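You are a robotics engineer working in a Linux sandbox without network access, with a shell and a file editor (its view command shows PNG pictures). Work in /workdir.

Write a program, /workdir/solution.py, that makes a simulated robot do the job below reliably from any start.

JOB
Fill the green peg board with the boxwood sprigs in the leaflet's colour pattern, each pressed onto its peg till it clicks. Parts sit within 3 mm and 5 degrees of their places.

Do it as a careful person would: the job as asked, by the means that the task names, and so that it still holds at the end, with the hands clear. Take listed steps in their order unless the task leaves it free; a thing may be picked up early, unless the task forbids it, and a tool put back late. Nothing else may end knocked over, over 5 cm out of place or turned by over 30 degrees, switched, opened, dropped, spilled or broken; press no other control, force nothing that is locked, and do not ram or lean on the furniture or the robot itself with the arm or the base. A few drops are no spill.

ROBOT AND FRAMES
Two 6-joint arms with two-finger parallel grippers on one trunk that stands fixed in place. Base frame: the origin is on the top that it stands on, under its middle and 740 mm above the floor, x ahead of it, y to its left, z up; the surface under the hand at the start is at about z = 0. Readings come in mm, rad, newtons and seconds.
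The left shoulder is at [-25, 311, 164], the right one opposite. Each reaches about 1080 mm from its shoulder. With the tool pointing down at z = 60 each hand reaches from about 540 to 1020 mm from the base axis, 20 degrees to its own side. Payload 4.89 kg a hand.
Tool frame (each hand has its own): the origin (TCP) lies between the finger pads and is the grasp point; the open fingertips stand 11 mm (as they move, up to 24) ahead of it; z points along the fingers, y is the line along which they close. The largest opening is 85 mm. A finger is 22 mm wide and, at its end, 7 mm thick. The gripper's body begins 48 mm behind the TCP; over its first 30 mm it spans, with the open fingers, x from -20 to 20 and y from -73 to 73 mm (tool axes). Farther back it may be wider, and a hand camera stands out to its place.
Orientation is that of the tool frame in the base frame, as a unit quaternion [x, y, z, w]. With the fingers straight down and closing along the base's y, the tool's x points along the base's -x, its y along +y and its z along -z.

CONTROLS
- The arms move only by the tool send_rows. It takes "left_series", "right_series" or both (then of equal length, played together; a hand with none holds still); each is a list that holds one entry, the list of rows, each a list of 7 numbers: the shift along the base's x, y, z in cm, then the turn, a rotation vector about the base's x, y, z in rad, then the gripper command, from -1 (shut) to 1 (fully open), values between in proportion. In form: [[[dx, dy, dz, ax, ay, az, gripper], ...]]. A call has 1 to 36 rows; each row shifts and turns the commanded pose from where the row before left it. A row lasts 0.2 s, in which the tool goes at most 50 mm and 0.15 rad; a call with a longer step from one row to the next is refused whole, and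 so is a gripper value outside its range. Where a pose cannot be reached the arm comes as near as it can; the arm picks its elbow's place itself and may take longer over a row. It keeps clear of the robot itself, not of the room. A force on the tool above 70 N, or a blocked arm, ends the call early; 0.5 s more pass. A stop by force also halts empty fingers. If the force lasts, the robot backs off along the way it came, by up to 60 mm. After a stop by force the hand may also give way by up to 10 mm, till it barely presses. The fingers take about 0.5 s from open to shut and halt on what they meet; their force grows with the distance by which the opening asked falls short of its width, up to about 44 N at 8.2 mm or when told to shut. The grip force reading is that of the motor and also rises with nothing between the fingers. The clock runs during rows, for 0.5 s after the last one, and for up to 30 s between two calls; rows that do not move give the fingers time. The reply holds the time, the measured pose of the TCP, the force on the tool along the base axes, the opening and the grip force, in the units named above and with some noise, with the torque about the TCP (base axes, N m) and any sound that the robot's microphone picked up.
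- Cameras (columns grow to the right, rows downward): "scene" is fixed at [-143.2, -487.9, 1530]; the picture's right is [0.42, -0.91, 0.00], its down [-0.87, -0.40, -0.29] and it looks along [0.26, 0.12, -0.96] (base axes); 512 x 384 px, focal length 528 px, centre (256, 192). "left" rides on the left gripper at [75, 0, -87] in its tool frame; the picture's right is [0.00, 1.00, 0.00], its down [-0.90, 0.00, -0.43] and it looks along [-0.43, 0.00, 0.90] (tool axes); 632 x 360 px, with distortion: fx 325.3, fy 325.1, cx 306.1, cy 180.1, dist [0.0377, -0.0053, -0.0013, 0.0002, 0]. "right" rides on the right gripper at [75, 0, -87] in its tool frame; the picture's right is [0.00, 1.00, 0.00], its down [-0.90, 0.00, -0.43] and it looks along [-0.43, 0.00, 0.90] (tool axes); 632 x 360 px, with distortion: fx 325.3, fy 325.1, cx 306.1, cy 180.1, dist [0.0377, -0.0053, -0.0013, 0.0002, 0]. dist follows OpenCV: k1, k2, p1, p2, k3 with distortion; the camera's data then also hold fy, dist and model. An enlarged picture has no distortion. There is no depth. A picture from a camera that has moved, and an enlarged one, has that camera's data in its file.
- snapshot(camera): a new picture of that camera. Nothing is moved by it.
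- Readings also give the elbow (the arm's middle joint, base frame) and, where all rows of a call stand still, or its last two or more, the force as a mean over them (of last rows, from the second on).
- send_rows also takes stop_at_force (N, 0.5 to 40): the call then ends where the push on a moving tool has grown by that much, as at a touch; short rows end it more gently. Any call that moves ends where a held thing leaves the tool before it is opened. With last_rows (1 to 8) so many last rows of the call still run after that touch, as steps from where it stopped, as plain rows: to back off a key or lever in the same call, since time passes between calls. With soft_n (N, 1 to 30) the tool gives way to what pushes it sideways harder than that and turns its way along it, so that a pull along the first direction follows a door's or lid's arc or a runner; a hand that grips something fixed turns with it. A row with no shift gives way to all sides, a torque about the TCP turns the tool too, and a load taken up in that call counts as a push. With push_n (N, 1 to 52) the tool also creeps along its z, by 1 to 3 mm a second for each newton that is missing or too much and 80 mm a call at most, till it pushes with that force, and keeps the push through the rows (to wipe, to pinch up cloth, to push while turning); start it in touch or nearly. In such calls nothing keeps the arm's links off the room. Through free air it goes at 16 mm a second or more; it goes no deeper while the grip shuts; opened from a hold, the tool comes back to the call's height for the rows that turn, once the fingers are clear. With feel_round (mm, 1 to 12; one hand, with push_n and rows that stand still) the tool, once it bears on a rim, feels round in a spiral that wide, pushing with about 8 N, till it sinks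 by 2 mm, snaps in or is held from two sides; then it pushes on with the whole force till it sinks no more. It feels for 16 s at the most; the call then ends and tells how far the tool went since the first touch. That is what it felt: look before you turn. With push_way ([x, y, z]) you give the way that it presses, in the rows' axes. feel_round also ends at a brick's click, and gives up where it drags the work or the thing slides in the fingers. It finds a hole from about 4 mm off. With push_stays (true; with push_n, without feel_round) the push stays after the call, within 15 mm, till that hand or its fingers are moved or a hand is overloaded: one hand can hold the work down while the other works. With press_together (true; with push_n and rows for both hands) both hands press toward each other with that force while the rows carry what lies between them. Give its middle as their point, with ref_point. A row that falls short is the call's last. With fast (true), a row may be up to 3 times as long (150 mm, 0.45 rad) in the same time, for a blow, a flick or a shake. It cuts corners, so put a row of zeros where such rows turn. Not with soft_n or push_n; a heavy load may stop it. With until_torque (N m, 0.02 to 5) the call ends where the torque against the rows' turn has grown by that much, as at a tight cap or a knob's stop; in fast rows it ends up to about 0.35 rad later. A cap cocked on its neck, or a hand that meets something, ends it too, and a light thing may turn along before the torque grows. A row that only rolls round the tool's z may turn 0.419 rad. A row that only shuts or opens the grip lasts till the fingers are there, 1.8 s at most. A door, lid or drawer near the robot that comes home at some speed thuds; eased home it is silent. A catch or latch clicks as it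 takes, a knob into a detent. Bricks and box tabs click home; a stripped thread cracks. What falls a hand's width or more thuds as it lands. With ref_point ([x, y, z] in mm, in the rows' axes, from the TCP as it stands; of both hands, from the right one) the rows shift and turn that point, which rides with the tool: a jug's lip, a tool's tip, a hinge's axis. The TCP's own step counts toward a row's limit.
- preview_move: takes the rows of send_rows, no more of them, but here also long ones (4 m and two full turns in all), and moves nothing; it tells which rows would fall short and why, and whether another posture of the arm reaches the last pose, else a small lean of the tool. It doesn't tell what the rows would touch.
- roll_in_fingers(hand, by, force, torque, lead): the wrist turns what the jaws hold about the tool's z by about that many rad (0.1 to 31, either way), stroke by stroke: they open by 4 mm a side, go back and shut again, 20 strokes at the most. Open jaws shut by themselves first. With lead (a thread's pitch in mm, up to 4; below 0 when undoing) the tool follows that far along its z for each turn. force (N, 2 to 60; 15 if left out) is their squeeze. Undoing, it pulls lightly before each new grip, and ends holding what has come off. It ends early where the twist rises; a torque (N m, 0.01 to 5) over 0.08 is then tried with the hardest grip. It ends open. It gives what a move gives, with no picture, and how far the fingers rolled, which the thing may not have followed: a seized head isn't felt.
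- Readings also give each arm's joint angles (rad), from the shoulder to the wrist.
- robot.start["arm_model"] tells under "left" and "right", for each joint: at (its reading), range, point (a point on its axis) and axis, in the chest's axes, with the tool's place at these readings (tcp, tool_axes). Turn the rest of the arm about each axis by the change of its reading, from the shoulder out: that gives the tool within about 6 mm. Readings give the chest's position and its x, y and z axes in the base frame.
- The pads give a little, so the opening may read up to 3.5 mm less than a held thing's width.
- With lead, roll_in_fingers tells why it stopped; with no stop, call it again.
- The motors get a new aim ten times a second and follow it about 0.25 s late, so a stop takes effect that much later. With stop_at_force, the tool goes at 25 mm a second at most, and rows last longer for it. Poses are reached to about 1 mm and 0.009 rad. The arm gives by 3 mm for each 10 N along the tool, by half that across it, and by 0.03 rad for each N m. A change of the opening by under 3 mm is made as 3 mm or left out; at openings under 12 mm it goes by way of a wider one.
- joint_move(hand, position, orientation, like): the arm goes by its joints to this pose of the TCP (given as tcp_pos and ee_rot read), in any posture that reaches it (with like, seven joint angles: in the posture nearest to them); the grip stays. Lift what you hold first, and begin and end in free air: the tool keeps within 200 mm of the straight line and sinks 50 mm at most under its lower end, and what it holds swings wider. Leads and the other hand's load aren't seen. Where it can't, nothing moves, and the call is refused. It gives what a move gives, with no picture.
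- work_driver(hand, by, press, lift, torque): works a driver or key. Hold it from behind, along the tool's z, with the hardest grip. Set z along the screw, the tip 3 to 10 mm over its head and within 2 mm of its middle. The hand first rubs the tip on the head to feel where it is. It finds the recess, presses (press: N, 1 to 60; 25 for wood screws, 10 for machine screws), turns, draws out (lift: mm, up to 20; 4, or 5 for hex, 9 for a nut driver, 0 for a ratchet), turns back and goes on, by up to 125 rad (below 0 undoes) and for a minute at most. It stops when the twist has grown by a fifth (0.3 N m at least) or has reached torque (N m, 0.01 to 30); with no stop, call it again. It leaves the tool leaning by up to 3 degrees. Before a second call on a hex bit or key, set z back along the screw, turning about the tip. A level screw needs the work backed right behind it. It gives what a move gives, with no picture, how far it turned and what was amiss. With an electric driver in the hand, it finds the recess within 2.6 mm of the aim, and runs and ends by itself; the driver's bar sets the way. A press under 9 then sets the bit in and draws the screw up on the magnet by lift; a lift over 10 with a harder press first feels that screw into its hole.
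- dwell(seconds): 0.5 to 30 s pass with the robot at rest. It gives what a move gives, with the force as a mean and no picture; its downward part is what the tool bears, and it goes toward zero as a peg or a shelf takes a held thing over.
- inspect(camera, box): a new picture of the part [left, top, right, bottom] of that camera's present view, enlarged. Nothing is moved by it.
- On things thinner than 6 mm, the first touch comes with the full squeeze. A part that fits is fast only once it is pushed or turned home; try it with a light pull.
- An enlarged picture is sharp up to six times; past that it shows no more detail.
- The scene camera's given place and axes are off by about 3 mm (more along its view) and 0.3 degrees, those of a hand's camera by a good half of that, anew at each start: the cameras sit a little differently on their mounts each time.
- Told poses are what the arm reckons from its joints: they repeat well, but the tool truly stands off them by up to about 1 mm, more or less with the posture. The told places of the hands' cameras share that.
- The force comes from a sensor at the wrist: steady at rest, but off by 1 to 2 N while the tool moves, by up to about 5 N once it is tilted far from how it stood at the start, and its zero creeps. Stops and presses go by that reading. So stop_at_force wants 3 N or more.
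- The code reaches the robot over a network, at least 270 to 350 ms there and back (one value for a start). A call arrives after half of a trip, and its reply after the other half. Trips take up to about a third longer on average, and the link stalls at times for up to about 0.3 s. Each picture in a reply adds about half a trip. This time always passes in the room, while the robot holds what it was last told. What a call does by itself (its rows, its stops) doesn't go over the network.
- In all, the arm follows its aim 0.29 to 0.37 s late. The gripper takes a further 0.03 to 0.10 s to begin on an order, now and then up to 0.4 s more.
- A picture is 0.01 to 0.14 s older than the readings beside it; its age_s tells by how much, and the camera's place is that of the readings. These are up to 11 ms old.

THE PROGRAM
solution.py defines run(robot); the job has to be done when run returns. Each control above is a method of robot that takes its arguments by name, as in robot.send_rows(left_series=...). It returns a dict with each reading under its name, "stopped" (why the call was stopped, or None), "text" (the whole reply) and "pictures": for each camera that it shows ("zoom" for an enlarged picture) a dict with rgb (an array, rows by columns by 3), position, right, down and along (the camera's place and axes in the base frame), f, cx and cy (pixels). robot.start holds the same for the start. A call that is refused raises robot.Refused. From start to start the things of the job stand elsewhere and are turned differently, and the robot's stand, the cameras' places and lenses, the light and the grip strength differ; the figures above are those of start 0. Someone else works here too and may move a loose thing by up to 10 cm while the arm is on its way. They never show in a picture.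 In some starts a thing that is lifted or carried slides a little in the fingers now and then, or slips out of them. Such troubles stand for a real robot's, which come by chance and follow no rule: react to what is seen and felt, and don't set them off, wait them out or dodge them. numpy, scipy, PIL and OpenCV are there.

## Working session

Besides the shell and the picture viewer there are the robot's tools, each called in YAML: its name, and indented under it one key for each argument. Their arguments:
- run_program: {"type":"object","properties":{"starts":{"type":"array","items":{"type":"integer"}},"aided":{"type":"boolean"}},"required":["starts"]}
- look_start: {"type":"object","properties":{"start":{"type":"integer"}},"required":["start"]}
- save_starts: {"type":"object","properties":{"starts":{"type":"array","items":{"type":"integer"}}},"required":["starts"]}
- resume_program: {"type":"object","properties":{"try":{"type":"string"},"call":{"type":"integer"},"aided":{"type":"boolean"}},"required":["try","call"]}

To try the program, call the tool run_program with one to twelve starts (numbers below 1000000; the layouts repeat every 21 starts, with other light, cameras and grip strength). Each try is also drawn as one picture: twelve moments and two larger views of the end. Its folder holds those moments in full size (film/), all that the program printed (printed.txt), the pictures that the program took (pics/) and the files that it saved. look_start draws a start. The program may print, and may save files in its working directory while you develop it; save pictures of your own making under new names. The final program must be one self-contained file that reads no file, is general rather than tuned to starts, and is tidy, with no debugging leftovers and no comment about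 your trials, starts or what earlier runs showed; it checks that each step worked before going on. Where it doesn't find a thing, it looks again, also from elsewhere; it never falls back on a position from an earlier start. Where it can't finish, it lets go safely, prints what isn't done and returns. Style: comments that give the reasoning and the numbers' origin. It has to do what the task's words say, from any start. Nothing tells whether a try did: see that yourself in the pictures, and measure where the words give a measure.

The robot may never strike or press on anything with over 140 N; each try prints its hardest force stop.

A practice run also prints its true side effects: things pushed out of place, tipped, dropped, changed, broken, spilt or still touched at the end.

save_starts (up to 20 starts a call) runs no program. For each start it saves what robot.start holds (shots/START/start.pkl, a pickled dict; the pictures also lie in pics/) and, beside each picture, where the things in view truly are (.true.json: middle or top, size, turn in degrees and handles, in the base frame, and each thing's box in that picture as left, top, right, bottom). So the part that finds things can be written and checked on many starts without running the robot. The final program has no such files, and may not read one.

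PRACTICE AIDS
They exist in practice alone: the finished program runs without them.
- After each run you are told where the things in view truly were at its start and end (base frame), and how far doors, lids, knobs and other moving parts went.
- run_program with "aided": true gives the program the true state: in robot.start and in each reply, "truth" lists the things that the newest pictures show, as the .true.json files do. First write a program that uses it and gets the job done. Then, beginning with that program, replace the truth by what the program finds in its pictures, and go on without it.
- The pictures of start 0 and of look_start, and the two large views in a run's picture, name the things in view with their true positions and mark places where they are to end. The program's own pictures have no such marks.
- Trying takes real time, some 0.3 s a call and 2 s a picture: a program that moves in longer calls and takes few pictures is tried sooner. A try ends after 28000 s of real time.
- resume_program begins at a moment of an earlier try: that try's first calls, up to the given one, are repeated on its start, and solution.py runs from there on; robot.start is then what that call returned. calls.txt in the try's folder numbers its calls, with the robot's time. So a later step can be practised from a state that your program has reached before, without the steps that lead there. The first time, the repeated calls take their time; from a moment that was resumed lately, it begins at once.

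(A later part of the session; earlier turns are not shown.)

```bash
cd /workdir && sed -n 1,520p solution.py
```

```text
"""Fill the peg board with boxwood sprigs in the leaflet's colour pattern.

The right arm does all the work; the left one is only moved out of its way.

1. Read the pattern off the leaflet, find the board and the sprigs, and calibrate the hand
   camera on the pegs. A board too close to the arm's base is slid out by a centimetre or two.
2. For each peg, in the order of the leaflet's steps: look closely at a sprig of its colour,
   squeeze the sprig's top from two sides so that it sits on a known axis, carry it over,
   sight the peg again, feel the sprig onto it and press till it clicks.
   A sprig that slips out of the fingers is found by stereo, stood up and used like the others.
3. Look over the board and mend what is missing.

Lengths are in mm, angles in rad, forces in N; places are in the base frame.
"""
import re
from dataclasses import dataclass
from itertools import product

import cv2
import numpy as np
from scipy import ndimage
from scipy.optimize import least_squares
from scipy.spatial.transform import Rotation

# The board, measured in calibrated pictures. Its own x runs across the rows, away from the reader.
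BOARD_SIDE = 250.0
BOARD_TOP = 16.0
PEG_TOP = 27.0
PEG_PROFILE = ((16.0, 3.2), (23.5, 3.0), (27.0, 1.4))       # (height, radius)
PEGS = np.array([(47.2 * (2 - row), 57.4 * ((count - 1) / 2 - k))
                 for row, count in enumerate((4, 3, 4, 3, 4)) for k in range(count)])

# A sprig, measured by touch: a wide body with a narrow top on it, both soft.
SPRIG_RADIUS = 25.0
SPRIG_HEIGHT = 46.0
SHOULDER = 30.5                 # height of the body
OUTLINE_HEIGHT = 16.0           # where it is widest, so where its outline from above lies
TOP_WIDTH = 23.0                # the top at rest; the full grip squashes it to about 16.5
# Its surface in stereo pictures (height, radius): the foot's disc, the ring of leaves, the top.
SPRIG_PROFILE = ((1.5, 0), (1.5, 12), (3, 5), (11, 7), (13, 22), (21, 22), (27, 13), (33, 7), (41, 9), (42, 0))
# How it can come to rest (tilt, and how much lower its middle then is): on its foot, on the rims
# of the foot and the leaves, or on the leaves and the top.
RESTS = ((0.0, 0), (np.radians(48), -1), (np.radians(124), 2))

# The leaflet is an A3 sheet on a stand. Its own origin is the middle of the lower edge and its x
# runs away from the reader. The "from above" panel is a dark square at the lower right.
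SHEET_WIDTH = 420.0
SHEET_LENGTH = 300.0
SHEET_LEAN = np.radians(61)
STAND_DEPTH = 193.0
PANEL_SIDE = 103.0
PANEL_MIDDLE = (64.0, -134.0)   # up the slope, to the left


class GiveUp(Exception):
    """The job cannot be carried on."""


# ---- Seeing

def heading(angle):
    """The level unit vector at an angle from the base's x."""
    return np.array([np.cos(angle), np.sin(angle)])


def turned(points, angle):
    """Turn points about the vertical."""
    c, s = heading(angle)
    return np.asarray(points, float) @ np.array([[c, s], [-s, c]])


def at_height(points, z):
    """Table places (x, y) as points at height z."""
    points = np.asarray(points, float)
    return np.concatenate([points, np.broadcast_to(z, points.shape[:-1])[..., None]], -1)


def grid_round(middle, half, step):
    """A square grid of table places, indexed [x, y]."""
    ticks = np.arange(-half, half + step / 2, step)
    return np.stack(np.meshgrid(middle[0] + ticks, middle[1] + ticks, indexing="ij"), -1)


def ramp(value, low, high):
    """A soft threshold: 0 below low, 1 above high."""
    return np.clip((value - low) / (high - low), 0, 1)


def blurred(image, sigma):
    return cv2.GaussianBlur(image, (0, 0), sigma)


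def ring_mean(image, inner, outer):
    """The mean of an image over a ring round each pixel."""
    ticks = np.arange(-int(outer) - 1, int(outer) + 2)
    radius = np.hypot(ticks[:, None], ticks)
    ring = np.clip(outer + 0.5 - radius, 0, 1) * np.clip(radius + 1 - inner, 0, 1)
    return cv2.filter2D(image.astype(np.float32), -1, ring / ring.sum())


def tints(rgb):
    """Greenness and yellowness, both 0 for grey. The added 8 calms the grain in dark pixels."""
    red, green, blue = np.moveaxis(rgb, -1, 0)
    return (green - red) / (green + red + 8), (green - blue) / (green + blue + 8)


def colour_name(rgb):
    """Sprigs measure (greenness, yellowness): green (0.4, 0.7), yellow (0, 0.8), white (0, 0.05)."""
    greenness, yellowness = tints(rgb)
    return "green" if greenness > 0.1 else "yellow" if yellowness > 0.35 else "white"


def grey_gain(picture):
    """Channel gains that turn the table, which is most of the near-grey pixels, neutral."""
    rgb = blurred(np.asarray(picture["rgb"], np.float32), 1.5)
    greenness, yellowness = tints(rgb)
    table = np.median(rgb[(abs(greenness) < 0.12) & (abs(yellowness) < 0.17) & (rgb[..., 1] > 50)], 0)
    return (table[1] / table).astype(np.float32)


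class View:
    """A picture and its camera. mount is the error of the told camera pose: a shift and a turn."""

    def __init__(self, picture, gain, mount, holding=False):
        self.picture = picture
        self.holding = holding
        self.rgb = np.asarray(picture["rgb"], np.float32) * gain
        self.lens = np.array([[picture["f"], 0, picture["cx"]],
                              [0, picture.get("fy", picture["f"]), picture["cy"]], [0, 0, 1]], float)
        self.distortion = np.array(picture.get("dist", np.zeros(5)), float)
        self.set_mount(mount)

    def set_mount(self, mount):
        told = np.array([self.picture[axis] for axis in ("right", "down", "along")], float)
        self.eye = self.picture["position"] + mount[:3] @ told
        self.axes = Rotation.from_rotvec(mount[3:]).as_matrix().T @ told

    def slopes(self, points):
        """Where points lie in the picture of an ideal camera with focal length 1."""
        local = (points - self.eye) @ self.axes.T
        return np.clip(local[..., :2] / np.maximum(local[..., 2:], 1), -1.5, 1.5)

    def pixels(self, points):
        """Where points lie in the picture, by OpenCV's lens model."""
        x, y = np.moveaxis(self.slopes(points), -1, 0)
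        k1, k2, p1, p2, k3 = self.distortion
        r2 = x * x + y * y
        radial = 1 + r2 * (k1 + r2 * (k2 + r2 * k3))
        bent = np.stack([x * radial + 2 * p1 * x * y + p2 * (r2 + 2 * x * x),
                         y * radial + 2 * p2 * x * y + p1 * (r2 + 2 * y * y)], -1)
        return bent * np.diag(self.lens)[:2] + self.lens[:2, 2]

    def shows(self, points):
        """Which points lie in the picture and not behind the fingers or the sprig in them."""
        pixels = self.pixels(points)
        inside = ((pixels >= 0) & (pixels <= np.array(self.rgb.shape[1::-1]) - 1)).all(-1)
        x, y = np.moveaxis(self.slopes(points), -1, 0)
        if self.holding:
            return inside & (y < np.where(abs(x) < 0.25, -0.12, 0.12))
        # The open fingers are two wedges that rise from the picture's lower corners.
        fingers = (y > 0.12) & (abs(x) > 0.3) & ((abs(x) < 0.34 + 1.15 * y) | (y > 0.38))
        return inside & ~fingers

    def sample(self, points):
        """The picture's colours at a grid of points."""
        pixels = self.pixels(points).astype(np.float32)
        return cv2.remap(self.rgb, pixels[..., 0], pixels[..., 1], cv2.INTER_LINEAR,
                         borderMode=cv2.BORDER_REPLICATE)


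@dataclass
class Leaflet:
    """Where the leaflet stands."""
    place: np.ndarray
    yaw: float

    def on_sheet(self, spots):
        """The points at (up the slope, to the left) on the printed side."""
        spots = np.asarray(spots, float)
        flat = turned(spots * (np.cos(SHEET_LEAN), 1), self.yaw) + self.place
        return at_height(flat, 2 + spots[..., 0] * np.sin(SHEET_LEAN))

    def on_panel(self, spots):
        """The points of the panel that picture these spots of the board."""
        return self.on_sheet(np.asarray(spots) * PANEL_SIDE / BOARD_SIDE + PANEL_MIDDLE)

    def footprint(self):
        return self.place + turned([(x, y * SHEET_WIDTH / 2) for x in (0, STAND_DEPTH) for y in (-1, 1)],
                                   self.yaw)

    def distance(self, points):
        """How far points are outside the wedge that the sheet and its stand fill."""
        x, y = np.moveaxis(turned(points[..., :2] - self.place, -self.yaw), -1, 0)
        z = points[..., 2]
        across = np.max([z * np.cos(SHEET_LEAN) - x * np.sin(SHEET_LEAN), x - STAND_DEPTH,
                         z - SHEET_LENGTH * np.sin(SHEET_LEAN) - 4], 0)
        return np.hypot(np.maximum(across, 0), np.maximum(abs(y) - SHEET_WIDTH / 2, 0))

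    def hides(self, eye, points):
        """Which points are seen through the sheet, where the printed sprigs would mislead."""
        origin, up, left = self.on_sheet([(0, 0), (1, 0), (0, 1)])
        up, left = up - origin, left - origin
        normal = np.cross(up, left)
        rays = points - eye
        with np.errstate(divide="ignore", invalid="ignore"):
            hit = eye - origin + rays * (((origin - eye) @ normal) / (rays @ normal))[..., None]
        return ((abs(hit @ left) < SHEET_WIDTH / 2 + 3)
                & (abs(hit @ up - SHEET_LENGTH / 2) < SHEET_LENGTH / 2 + 3))


def find_leaflet(view):
    """The leaflet's pose from its panel: the one dark quadrangle that fits a square of that size."""
    green = blurred(view.rgb[..., 1], 0.7)
    paper = cv2.dilate(green, np.ones((61, 61), np.uint8))
    dark = cv2.morphologyEx((green < 0.55 * paper).astype(np.uint8), cv2.MORPH_OPEN, np.ones((3, 3), np.uint8))
    count, labels, stats, _ = cv2.connectedComponentsWithStats(dark, connectivity=4)
    corners = BOARD_SIDE / 2 * np.array([(1, 1), (1, -1), (-1, -1), (-1, 1)])
    best, least = None, 0.025       # the other, skewed drawings misfit by over 5 % of their size
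    for label in range(1, count):
        if not 800 < stats[label, cv2.CC_STAT_AREA] < 30000:
            continue
        hull = cv2.convexHull(cv2.findNonZero((labels == label).astype(np.uint8)))
        size = cv2.arcLength(hull, True) / 4
        quad = cv2.approxPolyDP(hull, 0.1 * size, True)[:, 0].astype(float)
        if len(quad) != 4:
            continue
        # The camera hangs upside down: the panel's upper left corner is the picture's lower right.
        offsets = quad - quad.mean(0)
        quad = quad[np.argsort(np.arctan2(offsets[:, 1], offsets[:, 0]) % (2 * np.pi))]
        yaw = np.arctan2(view.axes[2, 1], view.axes[2, 0])
        guess = np.r_[view.eye[:2] + 250 * heading(yaw), yaw]
        fit = least_squares(lambda q: (view.pixels(Leaflet(q[:2], q[2]).on_panel(corners)) - quad).ravel(),
                            guess, x_scale=(100, 100, 1))
        misfit = np.sqrt(np.mean(fit.fun ** 2)) / size
        if misfit < least:
            best, least = Leaflet(fit.x[:2], fit.x[2]), misfit
    return best


def read_pattern(view, leaflet):
    """The colour of each peg's sprig in the panel."""
    return [colour_name(view.sample(leaflet.on_panel(grid_round(peg, 12, 2))).mean((0, 1))) for peg in PEGS]


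@dataclass
class Board:
    """Where the board's middle lies, and how it is turned."""
    place: np.ndarray
    yaw: float

    def pegs(self):
        return self.place + turned(PEGS, self.yaw)

    def distance(self, places):
        """How far places lie outside the board's outline; negative inside."""
        return abs(turned(places - self.place, -self.yaw)).max(-1) - BOARD_SIDE / 2


def find_board(views, leaflet, middle):
    """The board's outline: the square with most green in it and least round it. Its yaw is known
    up to quarter turns."""
    step = 3.0
    grid = grid_round(middle, 540, step)
    points = at_height(grid, BOARD_TOP)
    votes, voters = np.zeros((2, *grid.shape[:2]), np.float32)
    for view in views:
        seen = view.shows(points) & ~leaflet.hides(view.eye, points)
        greenness, yellowness = tints(blurred(view.sample(points), 1))
        # Even under glare the board has 0.05 or more of both tints; the table has under 0.02 of one.
        # Yellow leaves count too, since they may already stand on it.
        likeness = np.maximum(ramp(np.minimum(greenness, yellowness), 0.015, 0.05), ramp(yellowness, 0.42, 0.56))
        votes += seen * (2 * likeness - 1)
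        voters += seen
    green = votes / np.maximum(voters, 1)       # from -1 to 1, and 0 where no picture shows the place
    best, most = None, 1.2                      # a perfect square would score 2
    for yaw in np.radians(np.arange(0, 90, 1.5)):
        beyond = Board(np.zeros(2), yaw).distance(grid_round((0, 0), 210, step))
        inside = ramp(-beyond, -step / 2, step / 2)
        rim = (1 - inside) * (beyond < 20)
        score = cv2.filter2D(green, -1, inside / inside.sum() - rim / rim.sum(), borderType=cv2.BORDER_CONSTANT)
        if score.max() > most:
            best, most = Board(grid[np.unravel_index(score.argmax(), score.shape)], yaw), score.max()
    return best


def find_peg(view, guess, reach):
    """The foot of a peg within reach of a guess, by its outline as seen from this camera."""
    step = 0.25
    lean = (guess - view.eye[:2]) / (view.eye[2] - BOARD_TOP)
    half = np.ceil(6 + (PEG_TOP - BOARD_TOP) * np.abs(lean).max())
    points = at_height(grid_round(guess, half + reach, step), BOARD_TOP)
    if not view.shows(at_height(grid_round(guess, half, half), BOARD_TOP)).all():
        return None
    offsets = grid_round((0, 0), half, step)
    outline = np.zeros(offsets.shape[:2], np.float32)
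    for z in np.arange(BOARD_TOP, PEG_TOP + 0.1, 0.5):
        radius = np.interp(z, *zip(*PEG_PROFILE))
        away = np.linalg.norm(offsets - lean * (z - BOARD_TOP), axis=-1)
        outline = np.maximum(outline, ramp(radius - away, -0.3, 0.3).astype(np.float32))
    # In green minus blue a peg stands out from the board on its lit and its shaded side alike.
    rgb = view.sample(points)
    vivid = rgb[..., 1] - rgb[..., 2]
    match = cv2.matchTemplate(np.minimum(vivid, 1.9 * np.median(vivid)), outline, cv2.TM_CCOEFF_NORMED)
    i, j = np.unravel_index(match.argmax(), match.shape)
    # Pegs match by 0.67 or more even in the hand's shadow, the bare board by 0.56 at the most.
    if match[i, j] < 0.6 or not (0 < i < len(match) - 1 and 0 < j < len(match) - 1):
        return None
    # A parabola through the best match and its neighbours places the peak between the pixels.
    crest = [(c - a) / (2 * (2 * b - a - c) + 1e-9) for a, b, c in (match[i - 1:i + 2, j], match[i, j - 1:j + 2])]
    return guess - reach + step * (np.array([i, j]) + crest)


@dataclass(eq=False)
class Sprig:
    """An upright loose sprig. score tells how plainly it was seen, from 0 to 1."""
    place: np.ndarray
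    colour: str
    score: float
    failures: int = 0


def leafiness(rgb, step):
    """1 on foliage, 0 on the table or the board: by a strong tint or, for white leaves, by roughness."""
    _, yellowness = tints(blurred(rgb, 1.5 / step))
    level = np.log(rgb.mean(-1) + 12)
    roughness = blurred(abs(blurred(level, 1.4 / step) - blurred(level, 4 / step)), 3 / step)
    # Sprigs have a roughness of 0.08 to 0.23, the table of about 0.02.
    return ramp(yellowness, 0.42, 0.56), ramp(roughness, 0.05, 0.1)


def colour_at(view, middle):
    """The colour of the upright sprig with this middle."""
    return colour_name(view.sample(at_height(grid_round(middle, 12, 1), middle[2] + 8)).mean((0, 1)))


def find_sprigs(view, leaflet, middle, half, step):
    """The sprigs in a square of the table: discs of foliage with little of it round them."""
    grid = grid_round(middle, half, step)
    points = at_height(grid, OUTLINE_HEIGHT)
    rgb = view.sample(points)
    seen = view.shows(points) & ~leaflet.hides(view.eye, points)
    whole = ring_mean(seen, 0, 24 / step) > 0.97
    mean = ring_mean(rgb, 0, 17 / step)
    greenness, yellowness = tints(mean)
    tinted, rough = leafiness(rgb, step)
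    # Shade can tint the board as strongly as a leaf, and an edge is rough too, but only along a line.
    tinted_disc = (yellowness > 0.48) & (greenness > -0.06) & (ring_mean(rough, 0, 17 / step) > 0.35)
    # A white ring with a dark hole is as rough as white foliage, but has no green leaves round its rim.
    specks = ring_mean(ramp(tints(blurred(rgb, 1 / step))[0] - greenness, 0.03, 0.12), 10 / step, 25 / step)
    white_disc = (abs(yellowness - 0.08) < 0.2) & (abs(greenness) < 0.1) & (specks > 0.02)
    sprigs = []
    for foliage, radius, fitting, least in ((tinted, 23, tinted_disc, 0.5), (rough, 25, white_disc, 0.66)):
        foliage = foliage * seen
        score = ring_mean(foliage, 0, radius / step) - ring_mean(foliage, (radius + 5) / step, (radius + 13) / step)
        peaks = (score == ndimage.maximum_filter(score, int(40 / step))) & (score > least) & whole & fitting
        for i, j in np.argwhere(peaks):
            if all(np.linalg.norm(grid[i, j] - other.place) > 35 for other in sprigs):
                sprigs.append(Sprig(grid[i, j], colour_name(mean[i, j]), float(score[i, j])))
    return sprigs


def relief(views, middle, half, step):
    """The surface over a square of the table, by stereo: for each place the point at whose height
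    the pictures' fine patterns agree best, and how well they agree there (1 at the most)."""
    grid = grid_round(middle, half, step)
    heights = np.arange(0, 100, 2 * step)
    agreements = []
    for z in heights:
        points = at_height(grid, z)
        patterns = []
        for view in views:
            level = np.log(view.sample(points)[..., 1] + 12)
            level -= blurred(level, 3)
            patterns.append(view.shows(points) * level / np.sqrt(blurred(level ** 2, 2) + 0.015 ** 2))
        products = sum(patterns) ** 2 - sum(pattern ** 2 for pattern in patterns)
        agreements.append(blurred(products, 2) / (len(views) * (len(views) - 1)))
    return at_height(grid, heights[np.argmax(agreements, 0)]), np.max(agreements, 0)


@dataclass
class Stray:
    """A sprig that may lie anyhow: its middle, and its axis from the foot to the top."""
    middle: np.ndarray
    axis: np.ndarray


def fit_stray(points, weights, guess):
    """The resting pose near a guess that puts most stereo points on the sprig's surface."""
    drawing = np.ones((200, 200), np.uint8)         # 2 px a mm; rows from 50 mm below the middle
    outline = np.array([(2 * radius, 2 * (height - SPRIG_HEIGHT / 2 + 50)) for height, radius in SPRIG_PROFILE])
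    cv2.polylines(drawing, [outline.round().astype(np.int32)], False, 0)
    nearness = np.exp(-(ndimage.distance_transform_edt(drawing) / 2 / 2.5) ** 2 / 2)
    middles = at_height(grid_round(guess, 10, 2).reshape(-1, 2), guess[2])
    best, most = None, -1
    for tilt, sink in RESTS:
        offsets = points - (middles - (0, 0, sink))[:, None]
        squares = (offsets ** 2).sum(-1)
        for azimuth in np.radians(range(0, 360, 15) if tilt else [0]):
            axis = np.r_[np.sin(tilt) * heading(azimuth), np.cos(tilt)]
            along = offsets @ axis
            cells = np.clip([2 * (along + 50), 2 * np.sqrt(abs(squares - along ** 2))], 0, 199).round().astype(int)
            scores = nearness[cells[0], cells[1]] @ weights
            if scores.max() > most:
                best, most = Stray(middles[scores.argmax()] - (0, 0, sink), axis), scores.max()
    return best


def find_strays(views, board, leaflet, feet, middle, half, step):
    """Heaps of foliage other than the upright sprigs with these feet, the plainest first."""
    if len(views) < 3:
        return []
    points, agreement = relief(views, middle, half, step)
    places, z = points[..., :2], points[..., 2]
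    # What is known: the table, the board with its pegs, and a roomy cone over each sprig.
    known = np.where(board.distance(places) < 8, PEG_TOP + 3, 12.0)
    for foot in feet:
        beyond_top = np.maximum(np.linalg.norm(places - foot[:2], axis=-1) - TOP_WIDTH / 2, 0)
        known = np.maximum(known, foot[2] + SPRIG_HEIGHT + 6 - beyond_top)
    heap = (agreement > 0.3) & (z > known) & ~leaflet.hides(views[0].eye, points)
    # Strongly tinted leaves make up 14 % or more even of a white sprig.
    leafy = ring_mean(heap & (tints(views[0].sample(points))[1] > 0.42), 0, SPRIG_RADIUS / step) > 0.06
    strays = []
    while len(strays) < 4:
        # A sprig fills 60 % or more of this disc; the blur finds the middle where it fills all.
        cover = ring_mean(heap, 0, 18 / step)
        bulk = blurred(np.float32(heap * np.minimum(z - known + 10, 30)), 10 / step) * (leafy & (cover > 0.45))
        if not bulk.any():
            break
        peak = places[np.unravel_index(bulk.argmax(), bulk.shape)]
        away = np.linalg.norm(places - peak, axis=-1)
        # On the board it may lie on pegs or on other sprigs, so its height has to be measured.
        top = np.percentile(z[heap & (away < 20)], 85) if board.distance(peak) < 15 else 0
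        guess = at_height(peak, max(top - 17, SPRIG_HEIGHT / 2))
        near = heap & (away < 36)
        strays.append(fit_stray(points[near][::3], agreement[near][::3], guess))
        heap &= (away > 20) & (np.linalg.norm(places - strays[-1].middle[:2], axis=-1) > 30)
    return strays


# ---- The arm

# A pose is (x, y, z, yaw, lean): where the foot of a gripped sprig is, or would be, and how the
# hand stands over it. At yaw 0 the fingers close along y and the camera is on the -x side; a
# positive lean swings the hand about the closing line so that the camera comes to the top.
FINGERTIPS = 24.0               # ahead of the TCP when nearly shut
FINGER_HALF_WIDTH = 11.0
GRIP_HEIGHT = SHOULDER + 2      # of the fingertips over the foot: just clear of the body
PADS = np.array([0.0, 0.0, 12.0])   # where a fallen sprig's middle is gripped
CAMERA = np.array([75.0, 0.0, -87.0])
FULLY_OPEN = 85.0

# Balls (x, y, z, radius) in the tool frame that enclose fingers, knuckles, body and camera.
HAND_BALLS = np.array([(0, side * y, z, radius) for side in (-1, 1)
                       for y, z, radius in ((22, 5, 17), (38, -30, 22), (50, -62, 24))]
                      + [(0, 0, z, 45) for z in (-100, -140, -185)] + [(75, 0, -100, 35)], float)
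# The wrist, from the arm model: its middle behind the TCP, its two offsets and its housings' size.
WRIST_BEHIND, WRIST_LINK, WRIST_ASIDE, WRIST_RADIUS = 242.0, 100.0, 134.0, 60.0


def pose_at(place, z, yaw, lean):
    return np.array([place[0], place[1], z, yaw, lean], float)


def raised(pose, z):
    """The same pose at another height."""
    return pose_at(pose, z, *pose[3:])


def tool_turn(yaw, lean):
    return Rotation.from_euler("ZY", [yaw, lean + np.pi])


def foot_in_tool(lean, above=0.0):
    """Where an upright sprig's foot, or a point above it, lies in a hand that grips with this lean.

    A leaning finger reaches lowest with one corner, so the sprig's axis is put 4 mm from it."""
    aside = -7 * np.clip(lean / np.radians(28), -1, 1)
    drop = GRIP_HEIGHT - above + (FINGER_HALF_WIDTH - abs(aside)) * abs(np.sin(lean))
    return np.array([aside - drop * np.sin(lean), 0, FINGERTIPS + drop * np.cos(lean)])


def tool_frame(pose):
    """The TCP and the tool's turn at a pose."""
    turn = tool_turn(*pose[3:])
    return pose[:3] - turn.apply(foot_in_tool(pose[4])), turn


def eye_at(pose):
    tcp, turn = tool_frame(pose)
    return tcp + turn.apply(CAMERA)


def sighting(point, z, yaw, lean, angle):
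    """The pose at height z whose camera sees a point at this angle from the tool's z."""
    eye = eye_at(pose_at((0, 0), z, yaw, lean))
    ray = tool_turn(yaw, lean).apply([-np.sin(angle), 0, np.cos(angle)])
    return pose_at(point[:2] - (eye + ray * (point[2] - eye[2]) / ray[2])[:2], z, yaw, lean)


def steps_along(start, path, step, turn_step):
    """Poses along straight legs, with the TCP's steps no longer than given."""
    poses = []
    for end in path:
        turning = np.linalg.norm(end[3:] - start[3:])
        length = np.linalg.norm(end[:3] - start[:3]) + 65 * abs(end[4] - start[4]) + 30 * abs(end[3] - start[3])
        count = int(max(length / step, turning / turn_step)) + 1
        poses += [start + (end - start) * k / count for k in range(1, count + 1)]
        start = end
    return poses


class Arm:
    """One arm, moved by poses. Rows are relative, so it keeps track of what was last commanded."""

    def __init__(self, robot, side):
        self.robot, self.side = robot, side
        self.base = np.array(robot.start["arm_model"][side]["point"][0][:2], float)
        self.reply = robot.start
        self.opening = FULLY_OPEN
        self.sounds = ""
```

```bash
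cd /workdir && sed -n 520,960p solution.py
```

```text
        self.sounds = ""
        self.pose = np.zeros(5)
        self.resync()

    def read(self, name):
        return np.array(self.reply[f"{self.side}_{name}"], float)

    def measured(self):
        return self.read("tcp_pos"), Rotation.from_quat(self.read("ee_rot"))

    def where(self, point_in_tool):
        tcp, turn = self.measured()
        return tcp + turn.apply(point_in_tool)

    def width(self):
        return float(self.read("grip_width"))

    def support(self):
        """The upward force on the tool."""
        return float(self.read("wrist_force")[2])

    def resync(self):
        """Take the measured pose as the commanded one, as the robot does after a stop."""
        self.aim = self.measured()
        across, closing, _ = self.aim[1].as_matrix().T
        yaw = np.arctan2(-closing[0], closing[1])
        yaw += 2 * np.pi * np.round((self.pose[3] - yaw) / (2 * np.pi))
        lean = np.arctan2(across[2], -across[:2] @ heading(yaw))
        self.pose = np.r_[self.where(foot_in_tool(lean)), yaw, lean]

    def bearing(self, place):
        return np.arctan2(*(place[:2] - self.base)[::-1])

    def radius(self, place):
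        return np.linalg.norm(place[:2] - self.base)

    def rows_to(self, poses):
        """The rows of send_rows that lead through these poses."""
        rows, (tcp, turn) = [], self.aim
        for next_tcp, next_turn in map(tool_frame, poses):
            rows.append(np.r_[(next_tcp - tcp) / 10, (next_turn * turn.inv()).as_rotvec(),
                              2 * self.opening / FULLY_OPEN - 1].tolist())
            tcp, turn = next_tcp, next_turn
        return rows

    def send(self, rows, **options):
        """Play rows and note what was heard; False if the robot stopped."""
        self.reply = self.robot.send_rows(**{f"{self.side}_series": [rows]}, **options)
        self.sounds += str(self.reply.get("heard") or "")
        if self.reply["stopped"]:
            self.resync()
        return not self.reply["stopped"]

    def move(self, path, step=40.0, **options):
        """Go through the poses; False if the robot stopped on the way."""
        poses, start = [], self.pose
        for end in path:
            # A row of rest at each corner keeps the lagging arm from cutting it.
            poses += steps_along(start, [end], step, 0.13) + [end]
            start = end
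        for first in range(0, len(poses), 36):
            part = poses[first:first + 36]
            if not self.send(self.rows_to(part), **options):
                return False
            self.pose, self.aim = part[-1], tool_frame(part[-1])
            # An arm that can't reach a pose ends short without a word. Under load it gives 0.3 mm/N.
            if np.linalg.norm(self.measured()[0] - self.aim[0]) > 8 + 0.4 * np.linalg.norm(self.read("wrist_force")):
                self.resync()
                return False
        return True

    def arrive(self, path, step=40.0):
        """Move through free air and make sure of the end: a stop can leave the command offset."""
        for _ in range(3):
            if not self.move(path, step):
                return False
            tcp, turn = self.measured()
            shift, twist = tcp - self.aim[0], (turn * self.aim[1].inv()).as_rotvec()
            if np.linalg.norm(shift) < 2 and np.linalg.norm(twist) < 0.02:
                # Half of what is left goes into the next rows, so that no offset builds up.
                self.aim = self.aim[0] + shift / 2, Rotation.from_rotvec(twist / 2) * self.aim[1]
                return True
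            self.resync()
            path = path[-1:]
        return False

    def grip(self, opening):
        """Set the fingers, the arm at rest; gives the width that they came to."""
        self.opening = opening
        self.send([[0.0] * 6 + [2 * opening / FULLY_OPEN - 1]] * 2)
        return self.width()

    def snag(self, path):
        """The first pose on a path that the robot would not reach, or None. Its preview knows the
        joints and its own body, but not the room."""
        step, poses = 30.0, None
        while poses is None or len(poses) > 36:
            poses = steps_along(self.pose, path, step, step / 150)
            step *= 1.3
        try:
            reply = self.robot.preview_move(**{f"{self.side}_series": [self.rows_to(poses)]})
        except self.robot.Refused:
            return poses[0]
        row = re.search(r"row (\d+)", str(reply.get(f"{self.side} hand would fall short")))
        return poses[int(row[1]) - 1] if row else None

    def balls(self, pose):
        """Centres and radii of balls round the hand and the wrist; None if the arm can't stand so."""
        tcp, turn = tool_frame(pose)
        along = turn.apply([0, 0, 1])
        wrist = tcp - WRIST_BEHIND * along
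        if self.radius(wrist) < WRIST_ASIDE + 30:
            return None
        swing = self.bearing(wrist) - np.arcsin(WRIST_ASIDE / self.radius(wrist))
        aside = np.r_[heading(swing + np.pi / 2), 0]
        link = np.cross(along, aside)
        knuckle = wrist - WRIST_LINK * link / np.linalg.norm(link)
        forearm_end = knuckle - WRIST_ASIDE * aside
        # From the shoulder, 164 mm up, the arm stretches to 817 mm and folds to 140; joint 6 ends at 3.05.
        if not 140 < np.hypot(self.radius(forearm_end), forearm_end[2] - 164) < 790 or abs(swing - pose[3]) > 2.75:
            return None
        return (np.vstack([tcp + turn.apply(HAND_BALLS[:, :3]), wrist, knuckle, forearm_end]),
                np.r_[HAND_BALLS[:, 3], [WRIST_RADIUS] * 3])


# ---- The job

CARRY = 75.0                    # foot height on the way: over the sprigs on the board, which end at 62
HOVER = 85.0                    # foot height for close pictures
HIGH = 345.0                    # over the leaflet
APPROACH_OPENING = 48.0         # 12 mm a side round the top, and still clear of the neighbours
LOOSE_OPENING = 38.0
BODY_OPENING = 64.0             # 7 mm a side round the leaves
STIFFNESS = 3.0                 # of the arm along the tool, in N/mm
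PRESS_LIMIT = 50.0              # push fits need up to 45 N
LEANS = np.radians([0, 15, 28, 38, 50, 62])     # past 62 degrees the hand would brush other sprigs
# How near the arm's base axis a sprig can be gripped with these leans, from the robot's previews.
NEAREST = (205, 162, 128, 120, 115, 111)
TURNING_ROOM = 232.0            # nearer than this the upright hand can't turn freely
BASE_ROOM = 130.0               # nearer than 123 a sprig catches on the base as it is lifted or lowered
# Survey poses (x and y from the arm's base, yaw and lean in degrees). At a lean of 25 degrees
# the camera looks straight down. The second set looks past whatever hid a sprig in the first.
SURVEYS = (((270, 0, 0, 25), (330, -290, -10, -8), (10, -270, -88, 25), (50, 270, 80, 25),
            (170, 470, 65, 15), (210, 560, 60, 5), (330, 430, 10, -8)),
           ((330, 560, 20, -15), (170, 400, 100, -5), (200, 200, 45, 25), (300, 130, 0, 10),
            (300, -130, 0, 10), (200, -200, -45, 25), (340, -380, 0, -18), (90, -370, -75, 15)))
# The socket takes the peg from about 1.2 mm off, so probes 1.6 mm apart leave no gap.
SEARCH = [np.zeros(2)] + [radius * heading(2 * np.pi * k / count)
                          for radius, count in ((1.6, 6), (3.1, 12)) for k in range(count)]


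class Job:
    """What is known of the table, and the steps of the work."""

    def __init__(self, robot):
        self.robot = robot
        self.arm = Arm(robot, "right")
        self.gain = np.ones(3, np.float32)
        self.mount = np.zeros(6)
        self.leaflet = None
        self.board = None
        self.pattern = []
        self.filled = set()
        self.sprigs = []                # the loose ones
        self.table = []                 # places where things were seen to stand
        self.blanks = []                # places where a close look found no sprig
        self.falls = []                 # places over which a sprig left the fingers
        self.foot = None                # of the held sprig, in the tool frame

    # ---- Moving among the things

    def room_to_base(self, place, lean):
        """How much nearer to the arm's base than this place the hand could work with a lean."""
        return self.arm.radius(place) - np.interp(lean, LEANS, NEAREST)

    def leans_for(self, place):
        """The leans that leave some room to the arm's base, the least first."""
        return [lean for lean in LEANS[:-1] if self.room_to_base(place, lean) > 8] + [LEANS[-1]]

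    def any_leans(self, place):
        """These and two leans the other way, which keep the hand off the wall or the leaflet."""
        return sorted(self.leans_for(place) + list(-LEANS[1:3]), key=abs)

    def standing(self):
        """The feet of the sprigs that are known to stand on the table or on their pegs."""
        planted = at_height(self.board.pegs()[list(self.filled)], BOARD_TOP)
        return np.vstack([planted] + [at_height(sprig.place, 0) for sprig in self.sprigs])

    def brushing(self, pose):
        """How deep the hand, but for its fingers, would reach into a standing sprig."""
        centres, radii = self.arm.balls(pose)
        middles = self.standing() + (0, 0, SPRIG_HEIGHT / 2)
        gaps = np.linalg.norm(centres[:, None] - middles, axis=-1) - radii[:, None] - (SPRIG_RADIUS - 3)
        return -gaps[radii > 20].min(initial=0)

    def is_clear(self, pose):
        """Whether the hand, and a sprig in it, keep off the leaflet, the wall and the arm's base."""
        balls = self.arm.balls(pose)
        if balls is None or self.room_to_base(pose, pose[4]) < 0:
            return False
        if self.leaflet is None:
            return True
        centres, radii = balls
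        # The wall lies somewhere beyond the farthest thing that stands on the table.
        wall = max(place[0] for place in self.table)
        sprig = pose[:3] + (0, 0, SPRIG_HEIGHT / 2)
        return ((self.leaflet.distance(centres) > radii + 8).all() and (centres[:, 0] + radii < wall).all()
                and (pose[2] < HOVER / 2 or self.leaflet.distance(sprig) > SPRIG_RADIUS + 3))

    def is_clear_along(self, start, path):
        return all(map(self.is_clear, steps_along(start, path, 20, 0.2)))

    def in_the_open(self, pose):
        """The nearest pose that is well away from the arm's base, the mast and the leaflet."""
        place = pose[:2]
        if self.arm.radius(pose) < 280:
            place = self.arm.base + 280 * heading(self.arm.bearing(pose))
        elif self.leaflet is not None:
            place = (np.clip(pose[0], 230, self.leaflet.footprint()[:, 0].min() - 110), pose[1])
        return pose_at(place, *pose[2:])

    def route(self, goal, then=()):
        """A path to the goal that is clear and in reach, as are the poses that follow it; or None."""
        start = raised(self.arm.pose, max(self.arm.pose[2], CARRY))
        end = raised(goal, max(goal[2], CARRY))
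        leave, enter = self.in_the_open(start), self.in_the_open(end)
        hub = pose_at(self.arm.base + (290, 0), max(start[2], end[2]), 0, 0)
        arc = [pose_at(self.arm.base + 290 * heading(bearing), hub[2], bearing, 0)
               for bearing in np.linspace(self.arm.bearing(start), self.arm.bearing(end), 4)[1:-1]]
        for vias in ([], [enter], [leave], [leave, enter], [leave, hub, enter], [leave, *arc, enter],
                     [raised(start, HIGH), raised(hub, HIGH), raised(end, HIGH)]):
            path = [start] * bool(start[2] > self.arm.pose[2]) + vias + [end] + [goal] * bool(end[2] > goal[2])
            if self.is_clear_along(start, vias + [end]):
                snag = self.arm.snag(path + list(then))
                if snag is None:
                    return path
                if np.linalg.norm(snag[:2] - goal[:2]) < 1:
                    break               # the trouble is at the goal itself, whatever the way there
        return None

    def travel(self, path):
        """Follow a route, more slowly with a sprig so that it would not fly far if it slipped."""
        arrived = path is not None and self.arm.arrive(path, 44 if self.foot is None else 30)
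        self.still_holds()
        return arrived

    def still_holds(self):
        """Whether a sprig is in the fingers; notes where one has slipped out."""
        if self.foot is not None and self.arm.width() < 10:
            self.foot = None
            self.falls.append(self.arm.pose[:2])
        return self.foot is not None

    # ---- Looking

    def view(self):
        picture = self.robot.snapshot(camera="right")["pictures"]["right"]
        return View(picture, self.gain, self.mount, holding=self.foot is not None)

    def view_from(self, pose):
        if self.foot is None:
            self.arm.opening = FULLY_OPEN
        return self.view() if self.travel(self.route(pose)) else None

    def view_of(self, point, height=HOVER, angle=np.radians(18), leans=(0, 15, 28, -12), yaw=0):
        """A picture of a point, from the pose nearest to the wish that is clear and has a free sight.

        leans and yaw, which counts from the direction away from the arm's base, are in degrees."""
        choices = sorted(product((0, 70), leans, range(-90, 91, 30)),
                         key=lambda choice: choice[0] * 2 + 40 * leans.index(choice[1]) + abs(choice[2] - yaw))
        rim = point + at_height([SPRIG_RADIUS * heading(k) for k in range(7)], 0)
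        tries = 0
        for rise, lean, turn in choices:
            pose = sighting(point, height + rise, self.arm.bearing(point) + np.radians(turn), np.radians(lean), angle)
            if self.is_clear(pose) and not self.leaflet.hides(eye_at(pose), rim).any():
                view = self.view_from(pose)
                tries += 1
                if view is not None or tries == 16:
                    return view
        return None

    def stereo_views(self, point, height):
        """Pictures from nearly straight over a point, about a sixth of their distance apart."""
        first = self.view_of(point, height, np.radians(18), leans=(18, 0, 32, -12))
        if first is None:
            return []
        middle, spread = self.arm.pose, (first.eye[2] - point[2]) / 6
        poses = [pose_at(middle[:2] + spread * heading(middle[3] + k * np.pi / 2), *middle[2:]) for k in range(4)]
        views = [self.view_from(pose) for pose in poses if self.is_clear(pose)]
        return [first] + [view for view in views if view is not None]

    def survey_pose(self, x, y, yaw, lean):
        return pose_at(self.arm.base + (x, y), HIGH, *np.radians([yaw, lean]))

    def survey(self, poses):
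        views = (self.view_from(self.survey_pose(*pose)) for pose in poses)
        return [view for view in views if view is not None]

    def read_leaflet(self):
        for y, yaw in ((20, 0), (150, 0), (-110, 0), (300, 10), (-220, -10), (150, 30)):
            view = self.view_from(raised(self.survey_pose(270, y, yaw, -20), HIGH - 60))
            leaflet = view and find_leaflet(view)
            if leaflet:
                self.leaflet = leaflet
                self.table += list(leaflet.footprint())
                self.pattern = read_pattern(view, leaflet)
                return
        raise GiveUp("the leaflet was not found")

    def note_sprigs(self, view, middle, half, step):
        """Bring the list of loose sprigs up to date with a picture; gives those that it shows."""
        shown = []
        for new in find_sprigs(view, self.leaflet, middle, half, step):
            if any(np.linalg.norm(new.place - peg) < 30 for peg in self.board.pegs()[list(self.filled)]):
                continue
            known = [old for old in self.sprigs if np.linalg.norm(old.place - new.place) < 32]
            if known:
                known[0].place, known[0].colour, known[0].score = new.place, new.colour, new.score
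            else:
                new.failures = sum(np.linalg.norm(new.place - blank) < 25 for blank in self.blanks)
                self.sprigs.append(new)
            shown.append(known[0] if known else new)
            self.table.append(new.place + (SPRIG_RADIUS - 8, 0))
        return shown

    def note_survey(self, views):
        for view in views:
            self.note_sprigs(view, self.arm.base + (300, 140), 630, 2.0)

    def sight_pegs(self, view, board, reach):
        """The free pegs that a picture shows from no more than 35 degrees off the vertical."""
        near = [(index, peg) for index, peg in enumerate(board.pegs()) if index not in self.filled
                and np.linalg.norm(peg - view.eye[:2]) < 0.7 * (view.eye[2] - BOARD_TOP)]
        found = {index: find_peg(view, peg, reach) for index, peg in near}
        return {index: place for index, place in found.items() if place is not None}

    def fit_board(self, board, views, reach, calibrate):
        """Fit the peg lattice, and if asked the camera's mount, to pictures; None if it won't fit."""
        seen = [(view, index, view.slopes(at_height(place, BOARD_TOP)))
                for view in views for index, place in self.sight_pegs(view, board, reach).items()]
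        if len(seen) < (20 if calibrate else 1):
            return None

        def misfit(guess):
            """Each term over its expected error: 0.001 rad a peg, 2 mm and 0.004 rad for the mount."""
            pegs = at_height(Board(guess[:2], guess[2]).pegs(), BOARD_TOP)
            mount = guess[3:] if calibrate else self.mount
            for view in views:
                view.set_mount(mount)
            errors = [(view.slopes(pegs[index]) - slopes) / 0.001 for view, index, slopes in seen]
            return np.r_[np.ravel(errors), (guess[2] - board.yaw) / 0.03, guess[3:6] / 2, guess[6:] / 0.004]

        fit = least_squares(misfit, np.r_[board.place, board.yaw, np.zeros(6)], loss="soft_l1",
                            x_scale=[1, 1, 0.01, 1, 1, 1, 0.005, 0.005, 0.005])
        if np.median(abs(fit.fun[:-7])) > 3:
            return None
        if calibrate:
            self.mount = fit.x[3:]
        return Board(fit.x[:2], fit.x[2])

    def set_up(self, views):
        """Find the board and calibrate the camera: the error of its mount turns with the hand."""
        outline = find_board(views, self.leaflet, self.arm.base + (300, 80))
        if outline is None:
            return False
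        spot = self.in_the_open(pose_at(outline.place, HOVER, 0, 0))
        views = [self.view_from(pose_at(spot, z, self.arm.bearing(spot) + yaw, 0))
                 for z, yaw in ((HOVER + 50, -2.5), (HOVER, -1.6), (HOVER + 50, -0.5), (HOVER, 0.5), (HOVER, 1.7))]
        views = [view for view in views if view is not None]
        # Of the square's four turns, those two face the reader; only one has its pegs in the lattice.
        quarter = np.pi / 2
        first = self.leaflet.yaw - quarter + (outline.yaw - self.leaflet.yaw) % quarter
        boards = [Board(outline.place, yaw) for yaw in (first, first + quarter)]
        board = max(boards, key=lambda board: sum(len(self.sight_pegs(view, board, 10)) for view in views))
        self.board = self.fit_board(board, views, 10, calibrate=True)
        return self.board is not None

    def find_board_again(self):
        """The board is not where it was: take its outline from above, then its free pegs."""
        middle = at_height(self.board.place, BOARD_TOP)
        for shifts in (((0, 0), (70, 0)), ((-60, 60), (0, -90), (90, 0))):
            views = [self.view_of(middle + (*shift, 0), HIGH, np.radians(10)) for shift in shifts]
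            outline = find_board([view for view in views if view], self.leaflet, self.board.place)
            if outline:
                turn = (outline.yaw - self.board.yaw + np.pi / 4) % (np.pi / 2) - np.pi / 4
                # The outline is good to about 4 mm, so within that the earlier measure stands.
                moved = np.linalg.norm(outline.place - self.board.place) + 100 * abs(turn) > 6
                board = Board(outline.place, self.board.yaw + turn) if moved else self.board
                self.board = self.fit_board(board, [view for view in views if view], 10, calibrate=False) or board
                return

    def make_room(self):
        """Slide the board by a peg if its near row is too close to the arm's base."""
        for _ in range(2):
            pegs = self.board.pegs()
            # The presses make the board creep by up to 10 mm in all.
            lack = BASE_ROOM + 11 - min(map(self.arm.radius, pegs))
            if lack < 8:
                return
            # Drawn by a peg on the line through its middle, and ahead of it, the board doesn't turn.
            bearing = self.arm.bearing(self.board.place)
            peg = min(pegs, key=lambda peg: np.linalg.norm(peg - self.board.place - 50 * heading(bearing)))
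            for pose in self.grips(peg, BOARD_TOP + 3 - GRIP_HEIGHT, self.leans_for(peg)):
                end = pose_at(peg + lack * heading(bearing), *pose[2:])
                path = self.route(raised(pose, 10), then=[pose, end]) if self.is_clear(end) else None
                if path is not None:
                    self.arm.opening = LOOSE_OPENING
                    if self.travel(path) and self.arm.move([pose], step=5, stop_at_force=8):
                        self.arm.grip(0)
                        self.arm.move([end], step=3)
                    self.back_off()
                    self.find_board_again()
                    break

    # ---- Gripping

    def grips(self, place, z, leans):
        """Clear gripping poses at a place, those first that face away from the arm's base."""
        for lean in leans:
            # Near the base there is room only for a hand that points at it.
            spread = 120 if self.arm.radius(place) > TURNING_ROOM else 15
            for yaw in np.radians(10 + np.array(sorted(range(-spread, spread + 1, 15), key=abs))):
                pose = pose_at(place, z, self.arm.bearing(place) + yaw, lean)
                if self.is_clear_along(raised(pose, CARRY), [pose]) and not self.brushing(pose):
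                    yield pose

    def crossed_grips(self, place, z, lean):
        """Pairs of an upright first squeeze and a final grip at right angles to it."""
        if self.arm.radius(place) < TURNING_ROOM:
            return
        for grip in self.grips(place, z, [lean]):
            for turn in (-np.pi / 2, np.pi / 2):
                squeeze = pose_at(place, z, grip[3] + turn, 0)
                if self.is_clear_along(raised(squeeze, CARRY), [squeeze, grip]):
                    yield [squeeze, grip]

    def has_room(self, place, lean):
        """Whether a sprig at this place could be centred and taken with this lean."""
        return next(self.crossed_grips(place, 0, lean), None) is not None

    def pinch(self):
```

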